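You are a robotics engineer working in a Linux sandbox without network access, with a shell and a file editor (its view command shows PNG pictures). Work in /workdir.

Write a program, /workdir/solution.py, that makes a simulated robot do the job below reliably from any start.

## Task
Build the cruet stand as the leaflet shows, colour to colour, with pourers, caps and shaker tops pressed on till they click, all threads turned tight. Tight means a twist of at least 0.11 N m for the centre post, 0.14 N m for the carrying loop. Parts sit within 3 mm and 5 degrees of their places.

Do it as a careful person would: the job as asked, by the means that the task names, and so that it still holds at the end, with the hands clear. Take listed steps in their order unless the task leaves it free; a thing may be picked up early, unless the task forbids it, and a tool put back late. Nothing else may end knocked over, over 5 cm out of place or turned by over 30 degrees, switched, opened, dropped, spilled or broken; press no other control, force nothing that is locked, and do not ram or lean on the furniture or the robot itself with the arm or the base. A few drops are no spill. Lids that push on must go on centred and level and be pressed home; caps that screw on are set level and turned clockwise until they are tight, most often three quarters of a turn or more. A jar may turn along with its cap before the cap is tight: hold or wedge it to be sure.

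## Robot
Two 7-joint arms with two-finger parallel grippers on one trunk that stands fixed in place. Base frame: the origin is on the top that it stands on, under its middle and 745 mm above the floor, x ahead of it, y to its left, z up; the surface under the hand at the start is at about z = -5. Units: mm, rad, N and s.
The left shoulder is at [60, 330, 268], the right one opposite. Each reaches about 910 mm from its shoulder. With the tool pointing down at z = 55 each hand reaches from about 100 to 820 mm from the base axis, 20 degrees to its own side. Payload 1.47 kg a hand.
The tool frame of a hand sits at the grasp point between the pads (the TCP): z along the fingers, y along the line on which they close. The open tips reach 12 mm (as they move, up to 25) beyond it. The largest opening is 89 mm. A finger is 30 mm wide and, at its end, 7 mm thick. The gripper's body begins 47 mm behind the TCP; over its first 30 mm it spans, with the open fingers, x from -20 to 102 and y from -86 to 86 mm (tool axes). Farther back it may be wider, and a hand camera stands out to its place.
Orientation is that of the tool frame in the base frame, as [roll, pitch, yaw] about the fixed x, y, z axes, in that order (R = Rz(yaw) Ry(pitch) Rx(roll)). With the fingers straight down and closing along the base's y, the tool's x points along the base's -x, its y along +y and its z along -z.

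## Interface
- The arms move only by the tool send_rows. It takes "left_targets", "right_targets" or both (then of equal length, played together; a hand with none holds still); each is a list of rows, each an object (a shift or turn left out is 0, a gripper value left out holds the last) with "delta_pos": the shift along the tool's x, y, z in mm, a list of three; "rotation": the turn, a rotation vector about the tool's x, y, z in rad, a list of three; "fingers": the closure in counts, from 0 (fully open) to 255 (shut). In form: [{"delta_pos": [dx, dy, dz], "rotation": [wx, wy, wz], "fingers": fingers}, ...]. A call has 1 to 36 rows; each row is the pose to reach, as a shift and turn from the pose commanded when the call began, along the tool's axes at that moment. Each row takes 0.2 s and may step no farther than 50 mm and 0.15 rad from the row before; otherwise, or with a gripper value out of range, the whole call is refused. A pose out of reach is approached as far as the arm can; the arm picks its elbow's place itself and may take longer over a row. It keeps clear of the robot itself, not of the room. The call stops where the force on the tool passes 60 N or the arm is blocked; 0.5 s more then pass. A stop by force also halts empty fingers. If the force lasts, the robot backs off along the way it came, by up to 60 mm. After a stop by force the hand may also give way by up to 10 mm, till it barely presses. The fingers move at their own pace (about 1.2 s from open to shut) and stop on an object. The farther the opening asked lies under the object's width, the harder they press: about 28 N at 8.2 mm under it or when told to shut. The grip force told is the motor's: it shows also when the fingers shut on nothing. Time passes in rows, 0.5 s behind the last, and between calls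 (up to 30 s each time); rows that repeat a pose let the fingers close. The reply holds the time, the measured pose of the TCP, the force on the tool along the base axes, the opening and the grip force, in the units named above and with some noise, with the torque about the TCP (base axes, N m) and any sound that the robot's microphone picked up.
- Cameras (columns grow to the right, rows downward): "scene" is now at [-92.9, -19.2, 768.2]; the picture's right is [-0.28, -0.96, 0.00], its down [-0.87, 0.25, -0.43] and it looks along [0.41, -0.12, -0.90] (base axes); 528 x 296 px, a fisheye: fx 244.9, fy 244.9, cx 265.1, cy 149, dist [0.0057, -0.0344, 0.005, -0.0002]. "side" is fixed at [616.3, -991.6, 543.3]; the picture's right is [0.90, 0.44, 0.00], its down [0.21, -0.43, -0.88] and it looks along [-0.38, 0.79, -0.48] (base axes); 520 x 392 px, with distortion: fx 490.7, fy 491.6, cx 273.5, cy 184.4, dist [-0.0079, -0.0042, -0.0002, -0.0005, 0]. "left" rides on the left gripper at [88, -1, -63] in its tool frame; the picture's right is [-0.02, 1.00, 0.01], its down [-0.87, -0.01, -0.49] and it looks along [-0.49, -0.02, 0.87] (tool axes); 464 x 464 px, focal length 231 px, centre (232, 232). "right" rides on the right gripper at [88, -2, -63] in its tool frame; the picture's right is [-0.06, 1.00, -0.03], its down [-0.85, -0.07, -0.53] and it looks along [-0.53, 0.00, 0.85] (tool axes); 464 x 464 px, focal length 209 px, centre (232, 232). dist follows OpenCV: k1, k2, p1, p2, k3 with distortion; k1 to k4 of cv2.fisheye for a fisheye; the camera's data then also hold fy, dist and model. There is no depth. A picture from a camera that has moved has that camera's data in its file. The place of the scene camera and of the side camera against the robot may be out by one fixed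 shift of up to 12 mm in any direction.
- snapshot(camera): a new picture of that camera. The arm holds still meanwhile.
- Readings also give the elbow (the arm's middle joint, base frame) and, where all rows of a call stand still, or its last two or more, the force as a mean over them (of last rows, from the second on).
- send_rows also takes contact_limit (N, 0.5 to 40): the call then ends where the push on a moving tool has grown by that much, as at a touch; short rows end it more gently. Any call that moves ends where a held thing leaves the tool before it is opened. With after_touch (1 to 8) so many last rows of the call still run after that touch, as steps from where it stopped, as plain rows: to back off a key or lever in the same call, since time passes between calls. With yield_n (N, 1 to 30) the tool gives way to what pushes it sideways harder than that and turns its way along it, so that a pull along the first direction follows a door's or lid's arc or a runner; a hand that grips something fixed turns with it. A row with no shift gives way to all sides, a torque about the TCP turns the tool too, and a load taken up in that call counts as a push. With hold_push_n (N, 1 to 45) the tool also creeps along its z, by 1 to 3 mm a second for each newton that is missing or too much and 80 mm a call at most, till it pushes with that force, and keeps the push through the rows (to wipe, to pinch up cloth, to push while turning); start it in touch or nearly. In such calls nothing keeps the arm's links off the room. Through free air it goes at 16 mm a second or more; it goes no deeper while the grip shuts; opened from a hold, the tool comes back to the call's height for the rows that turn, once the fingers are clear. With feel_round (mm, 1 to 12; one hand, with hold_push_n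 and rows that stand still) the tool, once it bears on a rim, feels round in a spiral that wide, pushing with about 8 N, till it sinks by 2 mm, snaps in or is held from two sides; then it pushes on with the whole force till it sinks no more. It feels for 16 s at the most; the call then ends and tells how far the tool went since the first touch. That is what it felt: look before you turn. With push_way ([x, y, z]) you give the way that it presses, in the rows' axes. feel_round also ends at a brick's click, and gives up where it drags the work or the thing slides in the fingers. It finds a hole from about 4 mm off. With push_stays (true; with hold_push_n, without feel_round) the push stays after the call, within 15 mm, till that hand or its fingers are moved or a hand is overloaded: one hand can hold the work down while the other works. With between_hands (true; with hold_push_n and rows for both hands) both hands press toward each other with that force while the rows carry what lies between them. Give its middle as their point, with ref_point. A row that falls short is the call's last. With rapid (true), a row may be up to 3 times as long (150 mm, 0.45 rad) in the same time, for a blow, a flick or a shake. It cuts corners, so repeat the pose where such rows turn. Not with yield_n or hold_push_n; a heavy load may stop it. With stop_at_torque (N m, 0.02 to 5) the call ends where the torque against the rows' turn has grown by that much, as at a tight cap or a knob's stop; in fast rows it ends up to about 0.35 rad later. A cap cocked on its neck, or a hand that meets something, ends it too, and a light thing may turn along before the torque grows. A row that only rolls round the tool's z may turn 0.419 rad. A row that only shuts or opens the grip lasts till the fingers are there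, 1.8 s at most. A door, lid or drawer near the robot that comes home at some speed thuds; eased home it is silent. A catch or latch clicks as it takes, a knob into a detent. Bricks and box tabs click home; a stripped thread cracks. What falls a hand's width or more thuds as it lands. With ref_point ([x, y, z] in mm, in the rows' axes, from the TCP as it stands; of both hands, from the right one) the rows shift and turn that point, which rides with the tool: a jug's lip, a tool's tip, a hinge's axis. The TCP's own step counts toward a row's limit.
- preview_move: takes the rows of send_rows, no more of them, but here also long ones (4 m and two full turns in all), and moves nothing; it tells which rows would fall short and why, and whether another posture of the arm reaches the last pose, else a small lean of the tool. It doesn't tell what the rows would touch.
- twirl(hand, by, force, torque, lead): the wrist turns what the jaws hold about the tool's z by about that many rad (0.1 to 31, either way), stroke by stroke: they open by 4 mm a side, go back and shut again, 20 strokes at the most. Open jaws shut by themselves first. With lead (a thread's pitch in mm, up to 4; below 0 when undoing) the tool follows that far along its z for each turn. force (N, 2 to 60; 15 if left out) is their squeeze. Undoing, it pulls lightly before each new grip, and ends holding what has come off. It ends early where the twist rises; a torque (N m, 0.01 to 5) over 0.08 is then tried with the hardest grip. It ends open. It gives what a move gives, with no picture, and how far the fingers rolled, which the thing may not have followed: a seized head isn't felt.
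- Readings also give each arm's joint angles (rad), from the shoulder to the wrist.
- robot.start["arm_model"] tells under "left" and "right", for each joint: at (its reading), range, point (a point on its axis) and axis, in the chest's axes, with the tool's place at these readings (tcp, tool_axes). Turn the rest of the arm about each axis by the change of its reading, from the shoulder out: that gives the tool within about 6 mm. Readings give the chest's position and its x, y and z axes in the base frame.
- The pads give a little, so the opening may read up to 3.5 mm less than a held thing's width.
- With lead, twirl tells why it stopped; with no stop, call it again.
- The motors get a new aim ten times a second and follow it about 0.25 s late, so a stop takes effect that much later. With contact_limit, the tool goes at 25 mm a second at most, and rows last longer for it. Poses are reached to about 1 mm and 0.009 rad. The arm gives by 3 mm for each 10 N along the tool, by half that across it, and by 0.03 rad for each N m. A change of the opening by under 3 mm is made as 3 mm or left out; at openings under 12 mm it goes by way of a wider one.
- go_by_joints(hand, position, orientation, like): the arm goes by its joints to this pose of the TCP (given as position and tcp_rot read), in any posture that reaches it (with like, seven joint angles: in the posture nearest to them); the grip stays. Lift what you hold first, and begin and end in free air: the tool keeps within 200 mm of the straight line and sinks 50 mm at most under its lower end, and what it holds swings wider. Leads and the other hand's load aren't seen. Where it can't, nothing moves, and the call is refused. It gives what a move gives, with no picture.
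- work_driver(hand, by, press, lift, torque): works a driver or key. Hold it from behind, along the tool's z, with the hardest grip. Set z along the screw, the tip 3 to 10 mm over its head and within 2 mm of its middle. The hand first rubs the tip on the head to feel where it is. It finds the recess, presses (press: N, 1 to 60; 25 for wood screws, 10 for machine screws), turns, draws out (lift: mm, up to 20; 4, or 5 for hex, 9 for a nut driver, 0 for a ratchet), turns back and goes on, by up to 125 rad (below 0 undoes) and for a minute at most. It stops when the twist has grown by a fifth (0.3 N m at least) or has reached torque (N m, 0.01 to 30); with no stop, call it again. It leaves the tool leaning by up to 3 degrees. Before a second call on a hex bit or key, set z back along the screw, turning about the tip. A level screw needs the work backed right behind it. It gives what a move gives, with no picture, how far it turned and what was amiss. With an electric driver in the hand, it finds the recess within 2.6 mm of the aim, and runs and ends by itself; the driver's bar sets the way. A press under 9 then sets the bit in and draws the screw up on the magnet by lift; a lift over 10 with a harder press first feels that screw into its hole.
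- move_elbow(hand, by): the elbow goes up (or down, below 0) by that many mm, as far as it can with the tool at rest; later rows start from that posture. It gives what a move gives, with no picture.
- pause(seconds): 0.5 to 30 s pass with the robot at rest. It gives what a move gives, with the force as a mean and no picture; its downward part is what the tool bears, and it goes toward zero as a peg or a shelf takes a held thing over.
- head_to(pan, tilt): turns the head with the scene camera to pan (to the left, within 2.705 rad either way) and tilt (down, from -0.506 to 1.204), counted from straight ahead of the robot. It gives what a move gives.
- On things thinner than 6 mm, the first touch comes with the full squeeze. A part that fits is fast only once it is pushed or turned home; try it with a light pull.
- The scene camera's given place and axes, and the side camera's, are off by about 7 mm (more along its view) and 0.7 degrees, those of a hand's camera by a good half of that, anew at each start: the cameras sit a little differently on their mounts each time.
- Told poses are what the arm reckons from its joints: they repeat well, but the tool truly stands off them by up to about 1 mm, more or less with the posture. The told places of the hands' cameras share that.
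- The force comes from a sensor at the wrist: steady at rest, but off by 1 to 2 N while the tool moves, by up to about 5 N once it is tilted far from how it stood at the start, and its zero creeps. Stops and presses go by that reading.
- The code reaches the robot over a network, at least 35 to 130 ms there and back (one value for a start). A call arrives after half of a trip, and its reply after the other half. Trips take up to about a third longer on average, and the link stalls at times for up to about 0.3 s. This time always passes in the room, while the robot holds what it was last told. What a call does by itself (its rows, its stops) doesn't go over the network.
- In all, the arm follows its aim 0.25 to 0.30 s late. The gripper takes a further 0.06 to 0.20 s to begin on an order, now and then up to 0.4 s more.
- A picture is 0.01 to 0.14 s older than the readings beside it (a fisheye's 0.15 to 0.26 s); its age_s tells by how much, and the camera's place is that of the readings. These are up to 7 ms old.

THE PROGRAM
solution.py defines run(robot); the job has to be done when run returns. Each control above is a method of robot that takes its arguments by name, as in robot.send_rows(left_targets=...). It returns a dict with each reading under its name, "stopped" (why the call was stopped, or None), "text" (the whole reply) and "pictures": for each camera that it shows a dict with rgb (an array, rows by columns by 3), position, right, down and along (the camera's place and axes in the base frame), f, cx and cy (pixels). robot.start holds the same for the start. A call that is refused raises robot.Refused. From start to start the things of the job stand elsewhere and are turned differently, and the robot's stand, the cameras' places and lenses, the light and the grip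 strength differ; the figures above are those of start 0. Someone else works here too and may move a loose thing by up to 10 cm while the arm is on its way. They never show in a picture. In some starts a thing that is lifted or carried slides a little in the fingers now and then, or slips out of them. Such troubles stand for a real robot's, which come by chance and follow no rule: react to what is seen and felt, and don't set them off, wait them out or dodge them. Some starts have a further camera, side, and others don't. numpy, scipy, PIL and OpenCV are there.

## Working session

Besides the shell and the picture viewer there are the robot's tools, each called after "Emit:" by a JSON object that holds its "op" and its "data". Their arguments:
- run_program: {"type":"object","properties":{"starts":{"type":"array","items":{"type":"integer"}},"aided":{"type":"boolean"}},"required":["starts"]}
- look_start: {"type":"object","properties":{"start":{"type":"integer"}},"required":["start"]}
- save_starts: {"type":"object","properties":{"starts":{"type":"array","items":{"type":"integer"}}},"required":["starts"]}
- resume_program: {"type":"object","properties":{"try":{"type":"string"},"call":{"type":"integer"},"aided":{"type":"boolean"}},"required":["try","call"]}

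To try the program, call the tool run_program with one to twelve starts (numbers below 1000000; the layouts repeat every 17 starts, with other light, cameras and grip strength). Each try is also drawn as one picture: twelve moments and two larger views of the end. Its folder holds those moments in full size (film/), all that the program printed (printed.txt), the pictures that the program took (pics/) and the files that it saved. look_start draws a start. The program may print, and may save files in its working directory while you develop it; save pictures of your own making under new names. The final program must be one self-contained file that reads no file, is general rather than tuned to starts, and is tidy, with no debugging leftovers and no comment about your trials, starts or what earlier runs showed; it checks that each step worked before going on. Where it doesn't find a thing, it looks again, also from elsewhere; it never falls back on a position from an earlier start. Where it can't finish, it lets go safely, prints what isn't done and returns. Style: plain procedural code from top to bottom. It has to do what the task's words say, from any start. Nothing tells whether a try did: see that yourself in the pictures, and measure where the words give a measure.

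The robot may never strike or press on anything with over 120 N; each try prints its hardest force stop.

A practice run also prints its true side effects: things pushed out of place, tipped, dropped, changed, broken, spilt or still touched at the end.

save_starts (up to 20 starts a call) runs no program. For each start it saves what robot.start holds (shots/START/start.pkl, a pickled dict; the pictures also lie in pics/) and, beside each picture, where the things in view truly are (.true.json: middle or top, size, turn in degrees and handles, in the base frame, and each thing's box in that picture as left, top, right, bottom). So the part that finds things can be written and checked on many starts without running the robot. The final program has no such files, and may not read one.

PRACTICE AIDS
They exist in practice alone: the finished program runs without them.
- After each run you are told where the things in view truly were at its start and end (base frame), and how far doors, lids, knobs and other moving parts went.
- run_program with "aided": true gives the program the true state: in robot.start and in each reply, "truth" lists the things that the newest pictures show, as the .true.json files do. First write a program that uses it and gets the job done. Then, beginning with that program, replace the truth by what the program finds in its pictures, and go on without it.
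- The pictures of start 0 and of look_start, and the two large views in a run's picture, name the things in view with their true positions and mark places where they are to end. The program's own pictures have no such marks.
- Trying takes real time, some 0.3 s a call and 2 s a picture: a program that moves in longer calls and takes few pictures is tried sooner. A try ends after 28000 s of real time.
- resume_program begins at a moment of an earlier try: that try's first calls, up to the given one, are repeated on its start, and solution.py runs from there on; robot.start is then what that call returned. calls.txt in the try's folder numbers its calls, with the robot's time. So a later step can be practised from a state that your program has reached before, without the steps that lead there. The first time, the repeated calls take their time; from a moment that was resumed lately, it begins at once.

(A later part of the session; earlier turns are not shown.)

```bash
cd /workdir/dev; cat p1_head.py devlog.py p2_arm.py
```

```text
"""Builds the cruet stand in the leaflet's order.

The hand cameras find the parts and are calibrated on the wells of the base. Each part is measured
from close by, taken with a grip that also suits its place, set there by touch, and then checked.
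Lengths are in mm, angles in rad and forces in N; places are in the robot's base frame.
"""
from functools import lru_cache

import cv2
import numpy as np
from scipy.sparse.csgraph import dijkstra
from scipy.spatial.transform import Rotation as Rot

HANDS = ('left', 'right')
UP = np.array([0.0, 0.0, 1.0])

# All that is known in this run: the robot, its last readings, the parts and what stands around.
W = {}


def unit(v):
    v = np.asarray(v, float)
    return v / (np.linalg.norm(v, axis=-1, keepdims=True) + 1e-12)


def turn(axis, angle):
    return Rot.from_rotvec(unit(axis) * angle).as_matrix()


def heading(angle):
    return np.array([np.cos(angle), np.sin(angle), 0.0])


def bearing(v):
    return np.arctan2(v[1], v[0])


def wrap(angle):
    return (angle + np.pi) % (2 * np.pi) - np.pi


def tool_axes(yaw, tilt=0.0):
    """Fingers down and the camera on the side of yaw; a tilt over 0 raises the camera's side."""
    return turn(UP, yaw) @ turn([0, 1, 0], -tilt) @ np.diag([1.0, -1.0, -1.0])


import time as _time, sys as _sys, pickle as _pickle, copy as _copy  # DEV
np.set_printoptions(suppress=True, linewidth=250, precision=2)  # DEV
_LOG = {'n': 0, 't0': _time.time()}  # DEV


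def log(*a):  # DEV
    if 'f' not in _LOG:  # DEV
        _LOG['f'] = open('log.txt', 'w')  # DEV
    a = [round(float(x), 2) if isinstance(x, (float, np.floating)) else x for x in a]  # DEV
    print('[%.1f %d]' % (W.get('reply', {}).get('t', 0), _time.time() - _LOG['t0']), *a, file=_LOG['f'], flush=True)  # DEV


def log_reply(hand, r, aim):  # DEV
    skip = ('t:', 'left_', 'right_', 'chest', 'head ', 'stops so far', 'left joints allow', 'right joints allow')  # DEV
    p, R = tool_pose(hand)  # DEV
    log('   .', hand, p, 'e', None if aim is None else p - aim[0], 'F', force(hand), 'T', np.array(r[hand + '_wrist_torque']), 'w', opening(hand), r[hand + '_grip_force'], *[l for l in r['text'].split('\n') if not l.startswith(skip)])  # DEV


def keep(view, picture, truth=None):  # DEV
    _LOG['n'] += 1  # DEV
    view['n'] = _LOG['n']  # DEV
    state = {k: W[k] for k in W if k not in ('robot', 'reply', 'arm', 'views')}  # DEV
    state['reply'] = {k: v for k, v in W['reply'].items() if k not in ('pictures', 'text', 'arm_model')}  # DEV
    with open('views.pkl', 'ab') as f:  # DEV
        _pickle.dump(dict(hand=view['hand'], picture={k: v for k, v in picture.items() if k != 'rgb'}, state=state, truth=truth), f)  # DEV
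    log('   snap', _LOG['n'], view['hand'])  # DEV


# ---------------------------------------------------------------- kinematics

def load_arms(start):
    chest = np.array(start['chest position'], float)
    for hand in HANDS:
        model = start['arm_model'][hand]
        axis = unit(model['axis'])
        W['arm'][hand] = dict(
            at=np.array(model['at']), low=np.array(model['range'])[:, 0], high=np.array(model['range'])[:, 1],
            point=np.array(model['point']) + chest, axis=axis, cross=[np.cross(np.eye(3), a) for a in axis],
            tcp=np.array(model['tcp']) + chest, axes=Rot.from_matrix(np.array(model['tool_axes']).T).as_matrix())


def forward(hand, q):
    """For rows of joint angles: the TCP, the tool's axes, and a point and the axis of each joint."""
    arm, q = W['arm'][hand], np.atleast_2d(q)
    R, shift = np.tile(np.eye(3), (len(q), 1, 1)), np.zeros((len(q), 3))
    points, axes = np.zeros((len(q), 7, 3)), np.zeros((len(q), 7, 3))
    for j in range(7):
        points[:, j] = R @ arm['point'][j] + shift
        axes[:, j] = R @ arm['axis'][j]
        K, angle = arm['cross'][j], (q[:, j] - arm['at'][j])[:, None, None]
        R = R @ (np.eye(3) + np.sin(angle) * K + (1 - np.cos(angle)) * (K @ K))
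        shift = points[:, j] - R @ arm['point'][j]
    return R @ arm['tcp'] + shift, R @ arm['axes'], points, axes


EASY_POSTURE = np.array([0, -0.2, 0, 2.1, 0, 1.2, 0])
EASY_WEIGHT = np.array([0.3, 0.6, 0.7, 0.3, 0.45, 0.35, 0.15])


def inverse(hand, p, R, q, steps, relax=0):
    """Joint angles near q for tool poses. The first `relax` steps also draw toward an easy posture."""
    arm, q = W['arm'][hand], np.atleast_2d(q).copy()
    for step in range(steps):
        tcp, axes, points, joint_axes = forward(hand, q)
        error = np.hstack([(p - tcp) / 250, Rot.from_matrix(R @ axes.transpose(0, 2, 1)).as_rotvec()])
        J = np.concatenate([np.cross(joint_axes, tcp[:, None] - points) / 250, joint_axes], 2)
        pull = np.zeros_like(q)
        if step < relax:
            pull = 0.5 * (np.clip(q, arm['low'] + 0.4, arm['high'] - 0.4) - q) + 0.15 * EASY_WEIGHT ** 2 * (EASY_POSTURE - q)
        rest = error - np.einsum('njk,nj->nk', J, pull)
        dq = pull + (J @ np.linalg.solve(J.transpose(0, 2, 1) @ J + 1e-3 * np.eye(6), rest[:, :, None]))[:, :, 0]
        q += dq / np.maximum(1, np.abs(dq).max(1) / 0.6)[:, None]
        if relax:
            q[:, ::2] = wrap(q[:, ::2])
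    return q, (np.linalg.norm(error, axis=1) < 4e-3) & (joint_room(hand, q) > 0.04)


def joint_room(hand, q):
    arm = W['arm'][hand]
    return np.minimum(q - arm['low'], arm['high'] - q).min(-1)


# ---------------------------------------------------------------- clearance

def tip_reach(width):
    """How far the finger tips stand beyond the TCP at an opening."""
    return np.sqrt(55.0 ** 2 - (width / 2 - 9.0) ** 2) - 30.0


def hand_balls(width):
    """Balls (x, y, z, radius) that fill the hand, in its tool frame; those of the fingers come first."""
    tip, balls = tip_reach(width), []
    for side in (-1, 1):
        balls += [(x, side * (width / 2 + 3.5), tip - z, 3.5) for x in (-12, -4, 4, 12) for z in (3, 12, 23, 35)]
        balls += [(x, side * (width / 2 + 9), tip - z, 5) for x in (-5, 5) for z in (18, 32)]
    for side in (-1, 1):
        balls += [(0, side * (width / 2 + 12), tip - 47, 14), (0, side * (width / 2 + 26), tip - 61, 13),
                  (0, side * (56 + 0.25 * width), -33 - 0.38 * width, 13)]
    for z in (-56, -74, -94, -116, -138):
        back, front = -12 + 0.16 * (z + 56), 21 - 0.08 * (z + 56)
        balls += [(x, y, z, 12) for x in (back, front) for y in (-43, -26, -9, 9, 26, 43)]
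        balls += [(4, y, z, 12) for y in ((-43, -26, -9, 9, 26, 43) if z == -56 else (-43, 43))]
    balls += [(x, y, z, 9) for x in (-51, -38) for y in (-16, 0, 16) for z in (-88, -101, -114)]
    balls += [(93, 0, -79, 27), (72, 0, -97, 12), (52, 0, -111, 12), (0, 45, -165, 14), (0, -45, -165, 14)]
    balls += [(0, 0, z, 46) for z in (-165, -200, -235, -268)]
    return np.array(balls, float)


FINGER_BALLS = 40


def arm_balls(points, axes):
    """Balls round the links from the shoulder to the wrist, for rows of joint points and axes."""
    shoulder, upper, elbow, wrist = points[:, 1], points[:, 2], points[:, 3], points[:, 5]
    middles = [shoulder, (shoulder + upper) / 2, (upper + elbow) / 2, elbow + 95 * axes[:, 3]]
    middles += [elbow + t * (wrist - elbow) for t in (0.25, 0.5, 0.75, 1.0)]
    return np.stack(middles, 1), np.array([95.0, 85, 105, 55, 100, 85, 70, 68])


def block(middle, half, radius=0.0, axes=np.eye(3)):
    """An obstacle: a box whose edges along its z are rounded by radius, so also a cylinder."""
    return dict(middle=np.array(middle, float), half=np.array(half, float), radius=radius, axes=axes)


def block_distance(b, X):
    d = np.abs((X - b['middle']) @ b['axes']) - b['half']
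    x, y, z = d[..., 0], d[..., 1], d[..., 2]
    flat = np.hypot(np.maximum(x, 0), np.maximum(y, 0)) + np.minimum(np.maximum(x, y), 0) - b['radius']
    return np.hypot(np.maximum(flat, 0), np.maximum(z, 0)) + np.minimum(np.maximum(flat, z), 0)


def gaps(X, radii, blocks):
    """The free space round each ball, up to 40 mm."""
    gap = np.full(X.shape[:-1], 40.0)
    middle = X.mean(-2)
    extent = (np.linalg.norm(X - middle[:, None], axis=-1) + radii).max(-1)
    for b in blocks:
        near = block_distance(b, middle) < extent + 40
        if near.any():
            gap[near] = np.minimum(gap[near], block_distance(b, X[near]) - radii)
    return gap


def tool_gaps(p, R, balls, blocks):
    return gaps(balls[:, :3] @ R.transpose(0, 2, 1) + p[:, None], balls[:, 3], blocks)


def robot_blocks():
    blocks = [block([0, 0, 30], [0, 0, 45], 56), block([0, 0, 105], [78, 26, 22]), block([-35, 0, 450], [45, 0, 380], 30)]
    for hand in HANDS:
        x, y, z = W['arm'][hand]['point'][0]
        blocks += [block([x, y, z / 2], [0, 0, z / 2], 56), block([x, y, 0], [0, 0, 12], 65)]
    return blocks


def foot_gaps(hand, p, R):
    """The robot doesn't let a hand, counted as fully open, into a zone round its arm's foot: the free space toward that."""
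    balls = hand_balls(89)[[0, 12, 20, 32, 41, 42, 44, 45, -9]]
    X = balls[:, :3] @ R.transpose(0, 2, 1) + p[:, None] - W['arm'][hand]['point'][0] * [1, 1, 0]
    return (np.minimum(np.linalg.norm(X - 60 * UP, axis=2) - 86, np.hypot(X[..., 0], X[..., 1]) - 66) - balls[:, 3]).min(1)


def posture_gaps(hand, q, blocks, other_q):
    """The least free space of an arm's links, and of its hand toward the robot's own arms."""
    tcp, axes, *pivots = forward(hand, q)
    links, radii = arm_balls(*pivots)
    gap = gaps(links[:, 2:], radii[2:], blocks).min(1)
    spine = np.array([[0, 0, 0], [0, 0, -90], [90, 0, -80], [0, 0, -170], [0, 0, -260.0]])
    spine_radii = np.array([45.0, 68, 25, 48, 48])
    own = np.concatenate([links, spine @ axes.transpose(0, 2, 1) + tcp[:, None]], 1)
    radii = np.r_[radii, spine_radii]
    gap = np.minimum(gap, (np.linalg.norm(own[:, 7:] - own[:, :1], axis=2) - radii[7:] - 80).min(1))
    tcp, axes, *pivots = forward(other_hand(hand), other_q)
    other = np.vstack([arm_balls(*pivots)[0][0], spine @ axes[0].T + tcp])
    between = np.linalg.norm(own[:, :, None] - other, axis=3) - np.r_[radii[:-5], spine_radii + 20][:, None] - radii
    return np.minimum(gap, between.min((1, 2)))


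# ---------------------------------------------------------------- moving

def other_hand(hand):
    return HANDS[1 - HANDS.index(hand)]


def joints(hand):
    return np.array(W['reply'][hand + '_joint angles'], float)


def opening(hand):
    return W['reply'][hand + '_width']


def force(hand):
    return np.array(W['reply'][hand + '_contact_force'], float)


def tool_pose(hand):
    reply = W['reply']
    return np.array(reply[hand + '_position'], float), Rot.from_euler('xyz', reply[hand + '_tcp_rot']).as_matrix()


def take_reply(hand, reply, aim):
    """Keeps the readings, and the pose that the next rows count from."""
    W['reply'] = reply
    W['clicked'] |= any(line.startswith('heard') and ('snap' in line or 'click' in line) for line in reply['text'].split('\n'))
    W['aim'][hand] = tool_pose(hand) if aim is None or reply['stopped'] or 'out of reach' in reply['text'] else aim
    log_reply(hand, reply, aim)  # DEV
    return reply


def rows_along(hand, poses, step, swing=0.14):
    """Rows that lead through the poses in straight lines."""
    p0, R0 = W['aim'][hand]
    rows, (p1, R1) = [], (p0, R0)
    for p, R in poses:
        w = Rot.from_matrix(R1.T @ R).as_rotvec()
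        count = int(max(1, np.ceil(np.linalg.norm(p - p1) / step), np.ceil(np.linalg.norm(w) / swing)))
        for t in np.arange(1, count + 1) / count:
            rotation = Rot.from_matrix(R0.T @ R1) * Rot.from_rotvec(t * w)
            rows.append(dict(delta_pos=(R0.T @ (p1 + t * (p - p1) - p0)).tolist(), rotation=rotation.as_rotvec().tolist()))
        p1, R1 = p, R
    return rows


def slide(hand, p, R=None, step=40.0, swing=0.14, **options):
    """Moves the tool in a straight line."""
    R = W['aim'][hand][1] if R is None else R
    step = max(step, np.linalg.norm(p - W['aim'][hand][0]) / 35)
    rows = rows_along(hand, [(p, R)], step, swing)
    return take_reply(hand, W['robot'].send_rows(**{hand + '_targets': rows}, **options), (np.array(p), R))


def feel_to(hand, p, R, limit, step=5.0):
    """Moves the tool in a straight line till it bears on something. Gives how far it stays short."""
    way, short = unit(p - W['aim'][hand][0]), np.inf
    for _ in range(6):
        stopped = slide(hand, p, R, step, contact_limit=limit)['stopped']
        before, short = short, (p - tool_pose(hand)[0]) @ way
        if not stopped or before - short < 1:
            break
    return short


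def set_opening(hand, width):
    if abs(opening(hand) - width) < 1.5:
        return
    counts = int(np.clip(round(255 * (1 - width / 89.0)), 0, 255))
    take_reply(hand, W['robot'].send_rows(**{hand + '_targets': [dict(fingers=counts)]}), W['aim'][hand])


def clearance(hand, q, balls, blocks):
    """The free space of an arm and its hand in each of some postures."""
    tcp, axes = forward(hand, q)[:2]
    gap = np.minimum(tool_gaps(tcp, axes, balls, blocks).min(1), 15 + posture_gaps(hand, q, blocks, joints(other_hand(hand))))
    return np.where(foot_gaps(hand, tcp, axes) < -2, -40, gap)


def leg_cost(hand, q0, q1, balls, blocks, first, last):
    """What a straight way in the joints costs beyond its time. On a route's first and last leg, a gap may open from a narrow end."""
    q = np.linspace(q0, q1, int(np.abs(q1 - q0).max() / 0.04) + 4)
    gap, opened = clearance(hand, q, balls, blocks), 2.0 * np.arange(len(q)) - 4
    least = np.where(first & (gap > gap[0] + opened) | last & (gap > gap[-1] + opened[::-1]), 40, gap).min()
    tcp = forward(hand, q)[0]
    # A part is carried low where that can be done.
    height = np.maximum(tcp[:, 2] - (200 if hand in W['held'] else 460), 0).sum()
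    return np.inf if least < 5 else 0.4 * max(22 - least, 0) + 3e-4 * height + 0.002 * np.linalg.norm(np.diff(tcp, axis=0), axis=1).sum()


def raised(hand, q):
    """Postures with the tool higher up or drawn back, as far as the arm can follow."""
    tcp, axes = forward(hand, q)[:2]
    found = []
    for way, steps in ((UP, (70, 140, 210)), (-axes[0, :, 2], (50, 110))):
        via = q
        for step in steps:
            via, ok = inverse(hand, tcp + step * way, axes, via, 8)
            if not ok[0] or tcp[0, 2] + step > 470:
                break
            found.append(via[0])
    return found


def midway(hand, q0, q1):
    """Postures between two others, with the tool at several heights on an arc round the arm's foot."""
    foot, found = W['arm'][hand]['point'][0] * [1, 1, 0], []
    ends = forward(hand, np.array([q0, q1]))[0] - foot
    for t in (0.3, 0.5, 0.7):
        seed = q0 + t * (q1 - q0)
        axes = forward(hand, seed)[1][0]
        radius = max(np.hypot(ends[:, 0], ends[:, 1]) @ [1 - t, t], 290)
        place = foot + radius * heading(np.clip(bearing(ends.T) @ [1 - t, t], -1.1, 1.1))
        upright = Rot.align_vectors([-UP], [axes[:, 2]])[0].as_matrix() @ axes
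        places = place + np.tile([180, 260, 380], 2)[:, None] * UP
        q, ok = inverse(hand, places, np.repeat([axes, upright], 3, 0), np.tile(seed, (6, 1)), 14)
        found += list(q[ok])
    return found


def swing_to(hand, q):
    """One straight way in the joints, in pieces short enough for the robot to take it as it is."""
    way = np.linspace(joints(hand), q, 21)
    tcp, axes = forward(hand, way)[:2]
    bulge = np.linalg.norm(tcp - np.linspace(tcp[0], tcp[-1], 21), axis=1).max()
    tips_load = hand in W['held'] and (axes[:, 2] @ axes[0, 2]).min() < np.cos(0.65)
    if bulge > 150 or tips_load or tcp[:, 2].min() < min(tcp[0, 2], tcp[-1, 2]) - 35:
        return swing_to(hand, way[10]) and swing_to(hand, q)
    try:
        reply = W['robot'].go_by_joints(hand=hand, position=tcp[-1].tolist(), like=q.tolist(),
                                        orientation=Rot.from_matrix(axes[-1]).as_euler('xyz').tolist())
    except W['robot'].Refused:
        log('refused', hand, q, joints(hand), _sys.exc_info()[1])  # DEV
        return False
    W['trail'][hand] = [way[0]] + W['trail'][hand][:5]
    return not take_reply(hand, reply, (tcp[-1], axes[-1]))['stopped']


def travel(hand, q):
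    """Takes the arm to a posture on the cheapest route that keeps it, and what it holds, clear of all else."""
    blocks, q0 = obstacles(), joints(hand)
    balls = np.vstack([hand_balls(opening(hand)), held_balls(hand)])
    rest = np.r_[W['park'][hand][:6], (q0[6] + q[6]) / 2]
    vias = np.array(raised(hand, q0) + raised(hand, q) + midway(hand, q0, q) + W['trail'][hand] + [rest])
    nodes = np.vstack([q0, q, vias[clearance(hand, vias, balls, blocks) > 5]])
    time = np.abs(nodes[:, None] - nodes).max(2) + 0.7
    extra = np.full(time.shape, np.nan)
    for _ in range(120):
        # A leg is only checked once it lies on the best route so far.
        before, route = dijkstra(time + np.where(np.isnan(extra), 1.5, extra), indices=0, return_predecessors=True)[1], [1]
        while before[route[0]] >= 0:
            route.insert(0, before[route[0]])
        if route[0] != 0:
            break
        unchecked = [(a, b) for a, b in zip(route, route[1:]) if np.isnan(extra[a, b])]
        if not unchecked:
            return all(swing_to(hand, nodes[k]) for k in route[1:])
        a, b = unchecked[0] if unchecked[-1][1] != 1 else unchecked[-1]
        extra[a, b] = extra[b, a] = leg_cost(hand, nodes[a], nodes[b], balls, blocks, a == 0, b == 1)
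    log('no route', hand, q0, q)  # DEV
    return False


def choose_parks(y):
    """Postures in which the hands wait, high up and out of the way of work at y."""
    for hand in HANDS:
        x, side, _ = W['arm'][hand]['point'][0]
        place = np.array([x, side, 450]) + 280 * heading(np.clip(y / 300, -0.6, 0.6) * (y * side > 0))
        W['park'][hand] = inverse(hand, place, tool_axes(0), EASY_POSTURE, 30, relax=20)[0][0]


def park(hand):
    q = np.r_[W['park'][hand][:6], np.clip(joints(hand)[6], -2, 2)]
    if np.abs(joints(hand) - q)[:6].max() < 0.05 or travel(hand, q):
        return True
    p, R = W['aim'][hand]
    return p[2] < 350 and feel_to(hand, p + 60 * UP, R, 8) < 50 and travel(hand, q)


def find_postures(hand, p, R, blocks, coming_from):
    """For paths of tool poses (paths x poses): the best joint angles at the first pose, and their cost.

    The cost is infinite where the arm can't follow a path."""
    count, length = p.shape[:2]
    wrist = p[:, -1] - 247 * R[:, -1, :, 2] - W['arm'][hand]['point'][0]
    toward = np.arctan2(wrist[:, 1], wrist[:, 0]) * W['arm'][hand]['axis'][0, 2]
    seeds = np.array([[0, -0.2, 0, 2.1, 0, 1.2, 0], [0.8, -0.5, -0.8, 2.4, -0.6, 1.2, 0], [-0.8, -0.5, 0.8, 2.4, 0.6, 1.2, 0],
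                      [0, 0.2, 0, 2.1, 2.0, 0.6, -2], [0, 0.2, 0, 2.1, -2.0, 0.6, 2]])
    index = np.repeat(np.arange(count), len(seeds))
    q = np.tile(seeds, (count, 1))
    q[:, 0] += toward[index]
    q, ok = inverse(hand, p[index, -1], R[index, -1], q, 24, relax=19)
    cost = np.zeros(len(q))
    for k in range(length - 1, -1, -1):
        q, index, cost = q[ok], index[ok], cost[ok]
        if not len(q):
            return np.zeros((count, 7)), np.full(count, np.inf)
        before = q
        q, ok = inverse(hand, p[index, k], R[index, k], q, 6)
        gap = posture_gaps(hand, q, blocks, W['park'][other_hand(hand)])
        ok &= (gap > 0) & (foot_gaps(hand, p[index, k], R[index, k]) > 0) & (np.abs(q - before)[:, :6].max(1) < 0.7)
        strain = (((q - EASY_POSTURE) * EASY_WEIGHT) ** 2).sum(1) + 12 * np.maximum(0.3 - joint_room(hand, q), 0) + 3 * (q[:, 5] < 0.1)
        cost = np.maximum(cost, strain + 0.06 * (40 - gap) + 8 * np.maximum(0.7 - q[:, 3], 0) + 20 * np.maximum(q[:, 3] - 2.85, 0))
    cost = np.where(ok, cost + 0.3 * (np.abs(q - coming_from) * [1, 1, 1, 1, 2, 2, 1]).max(1), np.inf)
    best_q, best = np.zeros((count, 7)), np.full(count, np.inf)
    order = np.argsort(-cost)
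    best_q[index[order]], best[index[order]] = q[order], cost[order]
    return best_q, best


def begin(robot):
    W.clear()
    W.update(robot=robot, reply=robot.start, arm={}, aim={}, park={}, held={}, parts={}, mounted=[], done=[], fixtures=[], cloths=[], missed=[],
             clicked=False, mount={hand: np.zeros(6) for hand in HANDS}, trail={hand: [] for hand in HANDS})
    load_arms(robot.start)
    for hand in HANDS:
        W['aim'][hand] = tool_pose(hand)
    choose_parks(0)
```

```bash
cd /workdir/dev; cat p3_eye.py p4_shape.py p5_parts.py
```

```text
# ---------------------------------------------------------------- pictures

def camera(view):
    """The place and the axes of a view's camera, corrected by how it sits on its mount."""
    mount = W['mount'][view['hand']]
    return view['place'] + view['axes'] @ mount[:3], view['axes'] @ Rot.from_rotvec(mount[3:]).as_matrix()


def project(view, X):
    eye, axes = camera(view)
    d = (X - eye) @ axes
    return d[..., :2] / np.maximum(d[..., 2:], 1.0) * view['f'] + view['centre']


def sample(image, pixels):
    """The image's values at the pixels; 0 outside of it."""
    flat = pixels.reshape(-1, 2).astype(np.float32)
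    rows = np.pad(flat, ((0, 1000 - len(flat) % 1000), (0, 0))).reshape(-1, 1000, 2)
    values = cv2.remap(image, np.clip(rows, -9, 9000), None, cv2.INTER_LINEAR)
    return values.reshape((-1,) + image.shape[2:])[:len(flat)].reshape(pixels.shape[:-1] + image.shape[2:])


BALL = unit(np.random.default_rng(0).normal(size=(100, 3)))


def cover(view, mask, balls):
    """Clears the mask where the hull of some balls (x, y, z, radius) stands in the picture."""
    eye, axes = camera(view)
    X = (balls[:, None, :3] + balls[:, None, 3:] * BALL).reshape(-1, 3)
    X = X[(X - eye) @ axes[:, 2] > 10]
    if len(X) > 2:
        cv2.fillConvexPoly(mask, cv2.convexHull(project(view, X).astype(np.int32)), 0)


def edge_field(rgb):
    """The edges of a picture as vectors of twice their normal's angle, 1 long where an edge is plain."""
    level = 8 * (cv2.GaussianBlur(rgb.mean(2), (0, 0), 2)[..., None] + 20)
    gx, gy = cv2.Sobel(rgb, -1, 1, 0) / level, cv2.Sobel(rgb, -1, 0, 1) / level
    field = np.dstack([(gx * gx - gy * gy).mean(2), (2 * gx * gy).mean(2)])
    power = (gx * gx + gy * gy).mean(2)
    return cv2.GaussianBlur(field / (power[..., None] + 0.04 ** 2), (0, 0), 0.7)


def snap(hand):
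    """A new view of a hand's camera. Its mask `clear` leaves out what the robot itself hides."""
    reply = W['robot'].snapshot(camera=hand)
    picture = reply['pictures'][hand]
    rgb = cv2.GaussianBlur(np.asarray(picture['rgb'], np.float32), (0, 0), 0.7)
    view = dict(hand=hand, place=np.array(picture['position'], float), f=picture['f'], rgb=rgb,
                axes=Rot.from_matrix(np.c_[picture['right'], picture['down'], picture['along']]).as_matrix(),
                centre=np.array([picture['cx'], picture['cy']]) - 0.5, clear=np.zeros(rgb.shape[:2], np.float32))
    view['clear'][4:-4, 4:-4] = 1
    (p, R), balls = tool_pose(hand), hand_balls(opening(hand))
    for group in (balls[:20], balls[20:40], balls[40:43], balls[43:46], balls[46:64]):
        cover(view, view['clear'], np.c_[group[:, :3] @ R.T + p, 1.25 * group[:, 3] + 1])
    view['edges'] = edges = edge_field(rgb)
    view['corners'] = cv2.GaussianBlur(np.linalg.norm(edges, axis=2), (0, 0), 6) - np.linalg.norm(cv2.GaussianBlur(edges, (0, 0), 6), axis=2)
    view['albedo'] = rgb / (2 * cv2.medianBlur(rgb.mean(2).astype(np.uint8), 101)[..., None].astype(np.float32) + 1)
    keep(view, picture, reply.get('truth'))  # DEV
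    return view


# For each colour: its hue and how far that may stray (degrees), and the saturation at which it begins.
HUES = dict(blue=(220, 25, 0.3), orange=(22, 11, 0.4), green=(132, 25, 0.25), yellow=(46, 11, 0.4), red=(1, 12, 0.4))


def likeness(rgb, colour):
    """How well pixels (1 is white) match a colour, from 0 to 1."""
    hue, saturation, value = cv2.cvtColor(np.float32(rgb).reshape(1, -1, 3), cv2.COLOR_RGB2HSV)[0].T
    if colour == 'black':
        match = np.clip((0.5 - value) / 0.2, 0, 1) * np.clip((0.6 - saturation) / 0.25, 0, 1)
    else:
        middle, stray, least = HUES[colour]
        match = np.exp(-0.5 * (((hue - middle + 180) % 360 - 180) / stray) ** 2) * np.clip((saturation - least) / 0.2, 0, 1)
    return match.reshape(np.shape(rgb)[:-1])


# ---------------------------------------------------------------- shapes

def solid(profile, at=(0, 0, 0), axis=UP):
    """A turned body. Its profile is a polygon of (radius, height), counterclockwise."""
    profile = np.array(profile, float)
    mask = np.zeros((int(4 * profile[:, 1].max()) + 9, int(4 * profile[:, 0].max()) + 5), np.uint8)
    cv2.fillPoly(mask, [np.round((profile + [0, 1]) * 64).astype(np.int32)], 1, shift=4)
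    return dict(profile=profile, at=np.array(at, float), axis=np.array(axis, float), mask=cv2.erode(mask, np.ones((3, 3))) > 0)


def tube(inner, outer, height, **place):
    return solid([(inner, 0), (outer, 0), (outer, height), (inner, height)], **place)


def inside(shape, X):
    hit = np.zeros(X.shape[:-1], bool)
    for s in shape:
        d = X - s['at']
        z = d @ s['axis']
        r = np.sqrt(np.maximum((d * d).sum(-1) - z * z, 0))
        rows, columns = s['mask'].shape
        hit |= s['mask'][np.clip(np.round(4 * z + 4).astype(int), 0, rows - 1), np.minimum(np.round(4 * r).astype(int), columns - 1)]
    return hit


def contours(s, eye):
    """Points on the rims and on the sides of a turned body as seen from eye, with their tangents."""
    a, profile = s['axis'], s['profile']
    height = (eye - s['at']) @ a
    u = eye - s['at'] - height * a + 1e-6
    distance, u = np.linalg.norm(u), unit(u)
    v = np.cross(a, u)
    sides = np.roll(profile, -1, 0) - profile
    normals = unit(np.c_[sides[:, 1], -sides[:, 0]])
    points, tangents = [], []
    for i, ((r, z), (dr, dz)) in enumerate(zip(profile, sides)):
        angle = (np.arange(int(2 * r)) + 0.5) * 2 * np.pi / max(int(2 * r), 1)
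        faces = [(distance * np.cos(angle) - r) * n[0] + (height - z) * n[1] > 0 for n in (normals[i - 1], normals[i])]
        angle = angle[(faces[0] != faces[1]) | (faces[0] & (normals[i - 1] @ normals[i] < 0.5))]
        out = np.cos(angle)[:, None] * u + np.sin(angle)[:, None] * v
        points.append(r * out + z * a)
        tangents.append(np.cross(a, out))
        cosine = (r + (height - z) * dr / dz) / distance if dz and r else 1
        for sign in (-1, 1) if abs(cosine) < 1 else ():
            out = cosine * u + sign * np.sqrt(1 - cosine ** 2) * v
            count = int(np.hypot(dr, dz) / 3 + 0.5)
            t = (np.arange(count)[:, None] + 0.5) / max(count, 1)
            points.append((r + t * dr) * out + (z + t * dz) * a)
            tangents.append(np.tile(unit(dr * out + dz * a), (count, 1)))
    return np.vstack(points) + s['at'], np.vstack(tangents)


def outline(shape, eye):
    """The edges of a shape that show from eye: points, tangents, and which lie against the background."""
    X, T = (np.vstack(rows) for rows in zip(*(contours(s, eye) for s in shape)))
    ray, steps = unit(eye - X)[:, None], np.r_[1:12, 12:60:2, 60:150:5][:, None]
    shown = ~inside(shape, X[:, None] + ray * steps).any(1)
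    X, T, ray = X[shown], T[shown], ray[shown]
    across = 0.8 * unit(np.cross(T, ray[:, 0]))
    behind = [inside(shape, Y[:, None] + ray * np.r_[-steps, [[0]], steps]).any(1) for Y in (X + across, X - across)]
    return X, T, behind[0] != behind[1]


def find_edges(view, image, X, T, reach):
    """For outline points: how a shift moves each across its edge, the way to that edge, and a weight."""
    across = unit(np.cross(T, camera(view)[0] - X))
    pixel = project(view, X)
    normal = unit(project(view, X + 0.1 * T) - pixel) @ [[0, 1], [-1, 0]]
    gain = ((project(view, X + 0.1 * across) - pixel) * normal).sum(1) * 10
    t = np.arange(-reach - 1, reach + 1.01, 0.25)
    values = sample(image, pixel[:, None] + normal[:, None] * t[:, None])
    slope, t = np.linalg.norm(values[:, 6:] - values[:, :-6], axis=2), t[3:-3]
    peak = np.argmax(slope * np.exp(-0.5 * (t / reach) ** 2), 1)
    top = slope[np.arange(len(X)), peak]
    share = np.maximum(slope - 0.6 * top[:, None], 0) * (np.abs(t - t[peak, None]) < 1.3) + 1e-9
    weight = top ** 2 / (top ** 2 + 100) * (sample(view['clear'], pixel) > 0.99)
    return across * gain[:, None], (share * t).sum(1) / share.sum(1), weight


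def fit(shape, p, R, views, spread, grey=1.0, mount_spread=1e-4, reaches=(4, 3, 2, 1.5, 1.5)):
    """Moves a shape till its outline lies on the edges in the views; also gives the share that does.

    spread tells how far it may shift along, and turn about, the base's axes. grey is the weight of
    brightness against colour. With mount_spread 1 the cameras' mounts are fitted along with it."""
    images = [view['rgb'] - (1 - grey) * view['rgb'].mean(2, keepdims=True) for view in views]
    stiffness = 0.25 / np.r_[spread, mount_spread * np.tile([4, 4, 5, 0.008, 0.008, 0.008], 2)] ** 2
    moved, share = np.r_[np.zeros(6), W['mount']['left'], W['mount']['right']] * (mount_spread == 1), 0.0
    for reach in reaches if views else ():
        rows, ways, weights, counts = [], [], [], []
        for view, image in zip(views, images):
            eye = camera(view)[0]
            X, T, outer = outline(shape, (eye - p) @ R)
            X, T = X @ R.T + p, T @ R.T
            shift, way, weight = find_edges(view, image, X, T, reach)
            mounts = [np.hstack([shift @ view['axes'], np.cross(X - eye, shift) @ view['axes']]) * -(view['hand'] == hand) for hand in HANDS]
            rows.append(np.hstack([shift, np.cross(X - p, shift)] + mounts))
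            ways.append(way)
            weights.append(weight * np.where(outer, 1, 0.4))
            counts.append(outer & (weight > 0))
        J, way, weight, counted = np.vstack(rows), np.hstack(ways), np.hstack(weights), np.hstack(counts)
        step = np.zeros(18)
        for _ in range(6):
            trust = weight / (1 + ((way - J @ step) / (0.35 * reach)) ** 2)
            step = np.linalg.solve(J.T @ (J * trust[:, None]) + np.diag(stiffness), J.T @ (trust * way) - stiffness * moved)
        moved += step
        p, R, share = p + step[:3], Rot.from_rotvec(step[3:6]).as_matrix() @ R, trust[counted].sum() / (counted.sum() + 10)
        W['mount']['left'] += step[6:12]
        W['mount']['right'] += step[12:]
    return p, R, share


# ---------------------------------------------------------------- the parts

# The wells, counterclockwise round the base. The first lies 30 degrees left of the board's x.
COLOURS = ('blue', 'black', 'orange', 'green', 'yellow', 'red')
CRUETS, SHAKERS = ('black', 'blue', 'red', 'yellow'), ('green', 'orange')
WELLS = {colour: 60 * heading(np.radians(30 + 60 * k)) for k, colour in enumerate(COLOURS)}
BOTTLES, SMALL = ('cruet', 'shaker'), ('pourer', 'cap', 'top')
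LYING, OVER = np.pi / 2, np.pi

# Each kind stands on z = 0 of its own frame. middle: the height of the point that it is sought by;
# rests: its tilt, and that point's height over the ground, in the ways that it can rest;
# paint: the radius and the heights at which it shows its colour; period: the turn after which it looks the same.
KINDS = dict(
    base=dict(shape=[tube(0, 25.4, 0.6, at=WELLS[colour] - 0.6 * UP) for colour in HUES], middle=0, period=2 * np.pi),
    plate=dict(shape=[tube(6.5, 14, 12)] + [tube(21.5, 25.5, 3.5, at=at) for at in WELLS.values()],
               radius=85.5, height=12, middle=6, rests=[(0, 14), (0, 7)], period=np.pi / 3, bulk=[(85.5, 0, 4), (14, 4, 12)]),
    cruet=dict(shape=[solid([(0, 0), (19.7, 0), (19.7, 74), (10.5, 88), (10.5, 102), (7.5, 102), (7.5, 88), (0, 88)])],
               radius=20, height=102, middle=70, rests=[(0, 70), (LYING, 20)], paint=(20, 40, 58),
               bulk=[(20, 0, 77), (15.5, 77, 85), (10.5, 85, 102)]),
    shaker=dict(shape=[solid([(0, 0), (20, 0), (20, 67), (17.5, 70), (17.5, 78), (13.5, 78), (13.5, 68), (0, 68)])],
                radius=20, height=78, middle=65, rests=[(0, 65), (LYING, 20)], paint=(20, 38, 57)),
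    top=dict(shape=[solid([(0, 9), (18, 9), (18, 0), (21.3, 0), (21.3, 11), (18.5, 13), (0, 13)])],
             radius=21.3, height=13, middle=6.5, rests=[(0, 6.5), (LYING, 21.3), (OVER, 6.5)], paint=(12, 13, 13)),
    loop=dict(shape=[tube(0, 13, 14), solid([(18 + 2.4 * np.cos(a), 2.4 + 2.4 * np.sin(a)) for a in np.arange(8) * np.pi / 4],
                                           at=(-2.4, 0, 34.5), axis=(1, 0, 0))],
              radius=20.5, height=55, middle=17, rests=[(1.81, 11.2), (0, 17)], period=np.pi, bulk=[(13, 0, 19), (20.5, 19, 55)]),
    post=dict(shape=[solid([(0, 0), (13.5, 0), (13.5, 4), (9, 4), (9, 33), (6, 33), (6, 133), (3, 133), (3, 143), (0, 143)])],
              radius=13.5, height=143, middle=30, rests=[(0, 30), (1.63, 11.7)], bulk=[(13.5, 0, 4), (9, 4, 33), (6, 33, 143)]),
    sleeve=dict(shape=[tube(6.7, 11.5, 89)], radius=11.5, height=89, middle=80, rests=[(0, 80), (LYING, 11.5)]),
    pourer=dict(shape=[solid([(0, 0), (6, 0), (7, 2), (7, 10), (12.3, 10), (12.3, 20), (3.7, 20), (3.7, 31), (2.3, 39), (0, 39)])],
                radius=12.3, height=39, middle=15, rests=[(LYING, 12.3), (0, 15)], paint=(10, 14, 16),
                bulk=[(7, 0, 10), (12.3, 10, 20), (4, 20, 39)]),
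    cap=dict(shape=[solid([(0, 19), (4.2, 19), (4.2, 2.5), (6.2, 0), (9.1, 0), (9.35, 21.3), (7.8, 22.8), (0, 22.8)])],
             radius=9.5, height=23, middle=11.5, rests=[(LYING, 9.5), (0, 11.5), (OVER, 11.5)], paint=(8, 8, 15)))

PARTS = ['post', 'plate', 'sleeve', 'loop'] + [f'{colour} {kind}' for kind, colours in (
    ('cruet', CRUETS), ('shaker', SHAKERS), ('pourer', CRUETS), ('cap', CRUETS), ('top', SHAKERS)) for colour in colours]


def kind_of(name):
    return name.split()[-1]


def colour_of(name):
    return name.split()[0]


def middle_of(name):
    part = W['parts'][name]
    return part['p'] + KINDS[kind_of(name)]['middle'] * part['R'][:, 2]


def part_blocks(name):
    part, kind = W['parts'][name], KINDS[kind_of(name)]
    return [block(part['p'] + (low + high) / 2 * part['R'][:, 2], [0, 0, (high - low) / 2], radius, part['R'])
            for radius, low, high in kind.get('bulk', [(kind['radius'], 0, kind['height'])])]


def part_balls(name):
    """Balls round a part, in its own frame."""
    kind = KINDS[kind_of(name)]
    if name == 'plate':
        return np.array([[*(r * heading(a) + 4 * UP), 12] for r in (40, 76) for a in np.arange(0, 6.2, 17 / r)])
    return np.array([[0, 0, z, kind['radius'] + 2] for z in np.linspace(6, kind['height'] - 6, int(kind['height'] / 12))])


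# ---------------------------------------------------------------- the board

BOARD_TOP, BOARD_THICKNESS = -16.6, 8.0


def on_board(X):
    """Points given in the board's frame, whose origin is the base's middle at the height of the wells' rims."""
    p, R = W['board']
    return np.asarray(X, float) @ R.T + p


def board_block(low, high, radius=0.0):
    low, high = np.array(low, float), np.array(high, float)
    return block(on_board((low + high) / 2 + BOARD_TOP * UP), (high - low) / 2, radius, W['board'][1])


def ground(X):
    """The points of the board or of the table under X."""
    top = W['board'][0][2] + BOARD_TOP
    X = X * [1, 1, 0] + top * UP
    return X - BOARD_THICKNESS * UP * (block_distance(board_block([-132, -451, -8], [234, 451, 0]), X) > 0.5)[..., None]


def grid(middle, half_x, half_y, step):
    x, y = (np.arange(-(half // step), half // step + 1) * step for half in (half_x, half_y))
    return np.stack(np.meshgrid(x, y, 0.0, indexing='ij'), -1)[:, :, 0] + middle


# ---------------------------------------------------------------- finding parts in pictures

@lru_cache(maxsize=None)
def sketch(kind, toward):
    """Some points of a kind's outline as seen from a direction, and second ones a little along its edges."""
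    X, T, outer = outline(KINDS[kind]['shape'], KINDS[kind]['middle'] * UP + 280 * unit(toward))
    order = np.r_[np.arange(len(X)), np.flatnonzero(outer)]
    pick = order[np.linspace(0, len(order) - 1, 40 if kind in SMALL else 70).astype(int)]
    return np.stack([X[pick], X[pick] + 0.3 * T[pick]])


def match(kind, middles, R, views):
    """How well a kind's outline lies on the views' edges, for many places of its middle."""
    total, weight = np.zeros(len(middles)), np.full(len(middles), 0.1)
    for view in views:
        toward = (camera(view)[0] - middles) @ R
        worth = sample(np.maximum(view['clear'], kind in ('base', 'plate')), project(view, middles))
        worth = worth * np.minimum(250 ** 2 / (toward ** 2).sum(1), 2)
        near = worth > 0.25
        if not near.any():
            continue
        toward, spin = unit(toward[near]), 1.0
        if 'period' not in KINDS[kind]:
            spin = np.exp(1j * bearing(toward.T))[:, None, None]
            toward = np.c_[np.hypot(toward[:, 0], toward[:, 1]), 0 * toward[:, 1], toward[:, 2]]
        steps = np.round(toward * (4 if 'period' in KINDS[kind] else 16))
        _, first, which = np.unique(steps @ [1, 40, 1600], return_index=True, return_inverse=True)
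        X = np.stack([sketch(kind, tuple(steps[i])) for i in first])[which]
        flat = (X[..., 0] + 1j * X[..., 1]) * spin
        X = np.stack([flat.real, flat.imag, X[..., 2] - KINDS[kind]['middle']], -1)
        pixels = project(view, (X.reshape(-1, 3) @ R.T).reshape(X.shape) + middles[near, None, None])
        dx, dy = np.moveaxis(pixels[:, 1] - pixels[:, 0], -1, 0)
        (cosine, sine), clear = np.moveaxis(sample(view['edges'], pixels[:, 0]), -1, 0), sample(view['clear'], pixels[:, 0])
        total[near] -= worth[near] * (clear * (cosine * (dx * dx - dy * dy) + sine * 2 * dx * dy) / (dx * dx + dy * dy + 1e-12)).mean(1)
        weight[near] += worth[near] * clear.mean(1)
    return total / weight


def promise(name, X, views):
    """How much the views suggest a part's middle at each point, by colour or by a wealth of edges."""
    total, weight = 0, 0.3
    for view in views:
        pixels = project(view, X)
        worth = sample(view['clear'], pixels) * np.minimum(400 ** 2 / ((X - camera(view)[0]) ** 2).sum(1), 3)
        if kind_of(name) in SMALL:
            cue = cv2.GaussianBlur(likeness(view['albedo'], colour_of(name)), (0, 0), 2.5) * np.sqrt(view['corners'] + 0.01)
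        elif kind_of(name) in BOTTLES:
            cue = cv2.GaussianBlur(np.minimum(view['albedo'].min(2), 0.8), (0, 0), 4)
        else:
            cue = view['corners']
        total, weight = total + worth * np.sqrt(sample(cue, pixels).clip(0)), weight + worth
    return total / weight


def tint(kind, p, R, views):
    """The colour of a part in a pose, with 1 for white."""
    radius, low, high = KINDS[kind]['paint']
    total, weight = np.full(3, 1e-4), 1e-4
    for view in views:
        toward = camera(view)[0] - p - high * R[:, 2]
        side = unit(toward) - (unit(toward) @ R[:, 2]) * R[:, 2]
        ring = p + radius * np.array([turn(R[:, 2], a) @ unit(side) for a in np.linspace(-0.9, 0.9, 7)])
        pixels = project(view, ring + np.linspace(low, high, 7)[:, None, None] * R[:, 2])
        worth, colours = 1e5 * sample(view['clear'], pixels).min() / (toward @ toward), sample(view['albedo'], pixels)
        if kind in BOTTLES:
            # A label is judged against the white body under it, and by its darker parts, which bear no print.
            below = project(view, ring + 24 * R[:, 2])
            colours = (colours / (sample(view['albedo'], below) + 0.01)).reshape(-1, 3)
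            colours = colours[np.argsort(colours.min(1))[:25]]
            worth *= (side @ side) ** 2 * sample(view['clear'], below).min()
        total, weight = total + worth * np.median(colours.reshape(-1, 3), 0), weight + worth
    return total / weight


def label_colour(kind, rgb):
    """The colour, of those that a kind of bottle has, that is nearest to a label's."""
    hue, saturation, value = cv2.cvtColor(np.float32([[rgb]]), cv2.COLOR_RGB2HSV)[0, 0]
    if kind == 'cruet' and value < 0.58:
        return 'black'
    colours = SHAKERS if kind == 'shaker' else CRUETS[1:]
    return min(colours, key=lambda colour: abs(wrap(np.radians(hue - HUES[colour][0])))) if saturation > 0.15 else None


def outline_merit(kind, p, R, views):
    return match(kind, p[None] + KINDS[kind]['middle'] * R[:, 2], R, views)[0]


def merit(name, p, R, views):
    """How well the views show a part in a pose, by its outline and its colour."""
    kind, share = kind_of(name), 1.0
    if 'paint' in KINDS[kind]:
        rgb = tint(kind, p, R, views)
        share = 0.4 + 0.6 * min(1, 2 * likeness(rgb, colour_of(name)))
        if kind in BOTTLES and label_colour(kind, rgb) == colour_of(name):
            share = max(share, 0.88)
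    return share * outline_merit(kind, p, R, views)


def best_poses(name, middles, axes, views, count):
    """The distinct poses, of all with these middles and axes, in which a part matches best: (merit, p, R)."""
    kind, best = kind_of(name), []
    scores = np.array([match(kind, middles, R, views) for R in axes])
    while len(best) < count and scores.max() > -1:
        k, i = np.unravel_index(scores.argmax(), scores.shape)
        p = middles[i] - KINDS[kind]['middle'] * axes[k][:, 2]
        best.append((merit(name, p, axes[k], views), p, axes[k]))
        scores[:, np.linalg.norm(middles - middles[i], axis=1) < 18] = -1
    return best


def likely_middles(name, middles, views):
    """Those of many points that are worth matching: for a small part the ones round the peaks of its promise."""
    worth, near = promise(name, middles, views), []
    order = np.argsort(-worth)
    if kind_of(name) not in SMALL:
        return middles[order[:1500]]
    middles = left = middles[order[:4000]]
    while len(left) and len(near) < 16:
        near.append(middles[np.linalg.norm(middles - left[0], axis=1) < 9])
        left = left[np.linalg.norm(left - left[0], axis=1) > 15]
    return np.vstack(near)


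def search(name, places, views, count=3, lift=0):
    """The poses in which a part matches best, resting lift over the ground at any of the places: (merit, p, R), best first."""
    kind, info, found = kind_of(name), KINDS[kind_of(name)], []
    views = [without_cloth(view) for view in views] if kind in SMALL else views
    for tilt, height in info['rests']:
        middles = ground(places) + (height + lift) * UP
        middles = likely_middles(name, middles, views) if len(middles) > 400 else middles
        period = 2 * np.pi if np.sin(tilt) > 0.3 else info.get('period', 0.01)
        step = 8 / max(info['radius'], info['middle'], info['height'] - info['middle'], 24)
        axes = [turn(UP, yaw) @ turn([0, 1, 0], tilt) for yaw in np.linspace(0, period, int(period / step) + 1, endpoint=False)]
        for _, p, R in best_poses(name, middles, axes, views, count):
            near = grid(p + info['middle'] * R[:, 2], 2.4, 2.4, 1.2).reshape(-1, 3)
            found += best_poses(name, near, [turn(UP, k * step / 3) @ R for k in (0, 1, -1)[:len(axes)]], views, 1)
        found.sort(key=lambda f: -f[0])
        if info['height'] > 50 and found[0][0] > 0.4:
            break
    return found[:count]


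def block_balls(b):
    """Points whose hull is a block."""
    ring = np.array([heading(a) for a in np.arange(0.2, 6.28, 0.39)])
    X = np.vstack([np.sign(ring) * b['half'] + b['radius'] * ring + z * UP for z in (-b['half'][2], b['half'][2])])
    return np.c_[X @ b['axes'].T + b['middle'], np.full(len(X), 2.0)]


def without(views, blocks):
    """Copies of the views in which the blocks are masked out."""
    views = [dict(view, clear=view['clear'].copy()) for view in views]
    for view in views:
        for b in blocks:
            cover(view, view['clear'], block_balls(b))
    return views


def without_cloth(view):
    """A copy of a view in which a pale cloth is masked out, since its rim may hang over a small part."""
    away, (red, green, _) = np.ones_like(view['clear']), cv2.split(view['rgb'])
    for b in W['cloths']:
        cover(view, away, block_balls(dict(b, radius=55)))
    if away.all():
        return view
    pale = (away == 0) & (red > 0.85 * green) & (green > 0.55 * np.percentile(green[away == 0], 90))
    core = cv2.erode(cv2.medianBlur(np.uint8(pale), 5), np.ones((13, 13)))
    return dict(view, clear=view['clear'] * (1 - cv2.dilate(core, np.ones((13, 13)))))
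```

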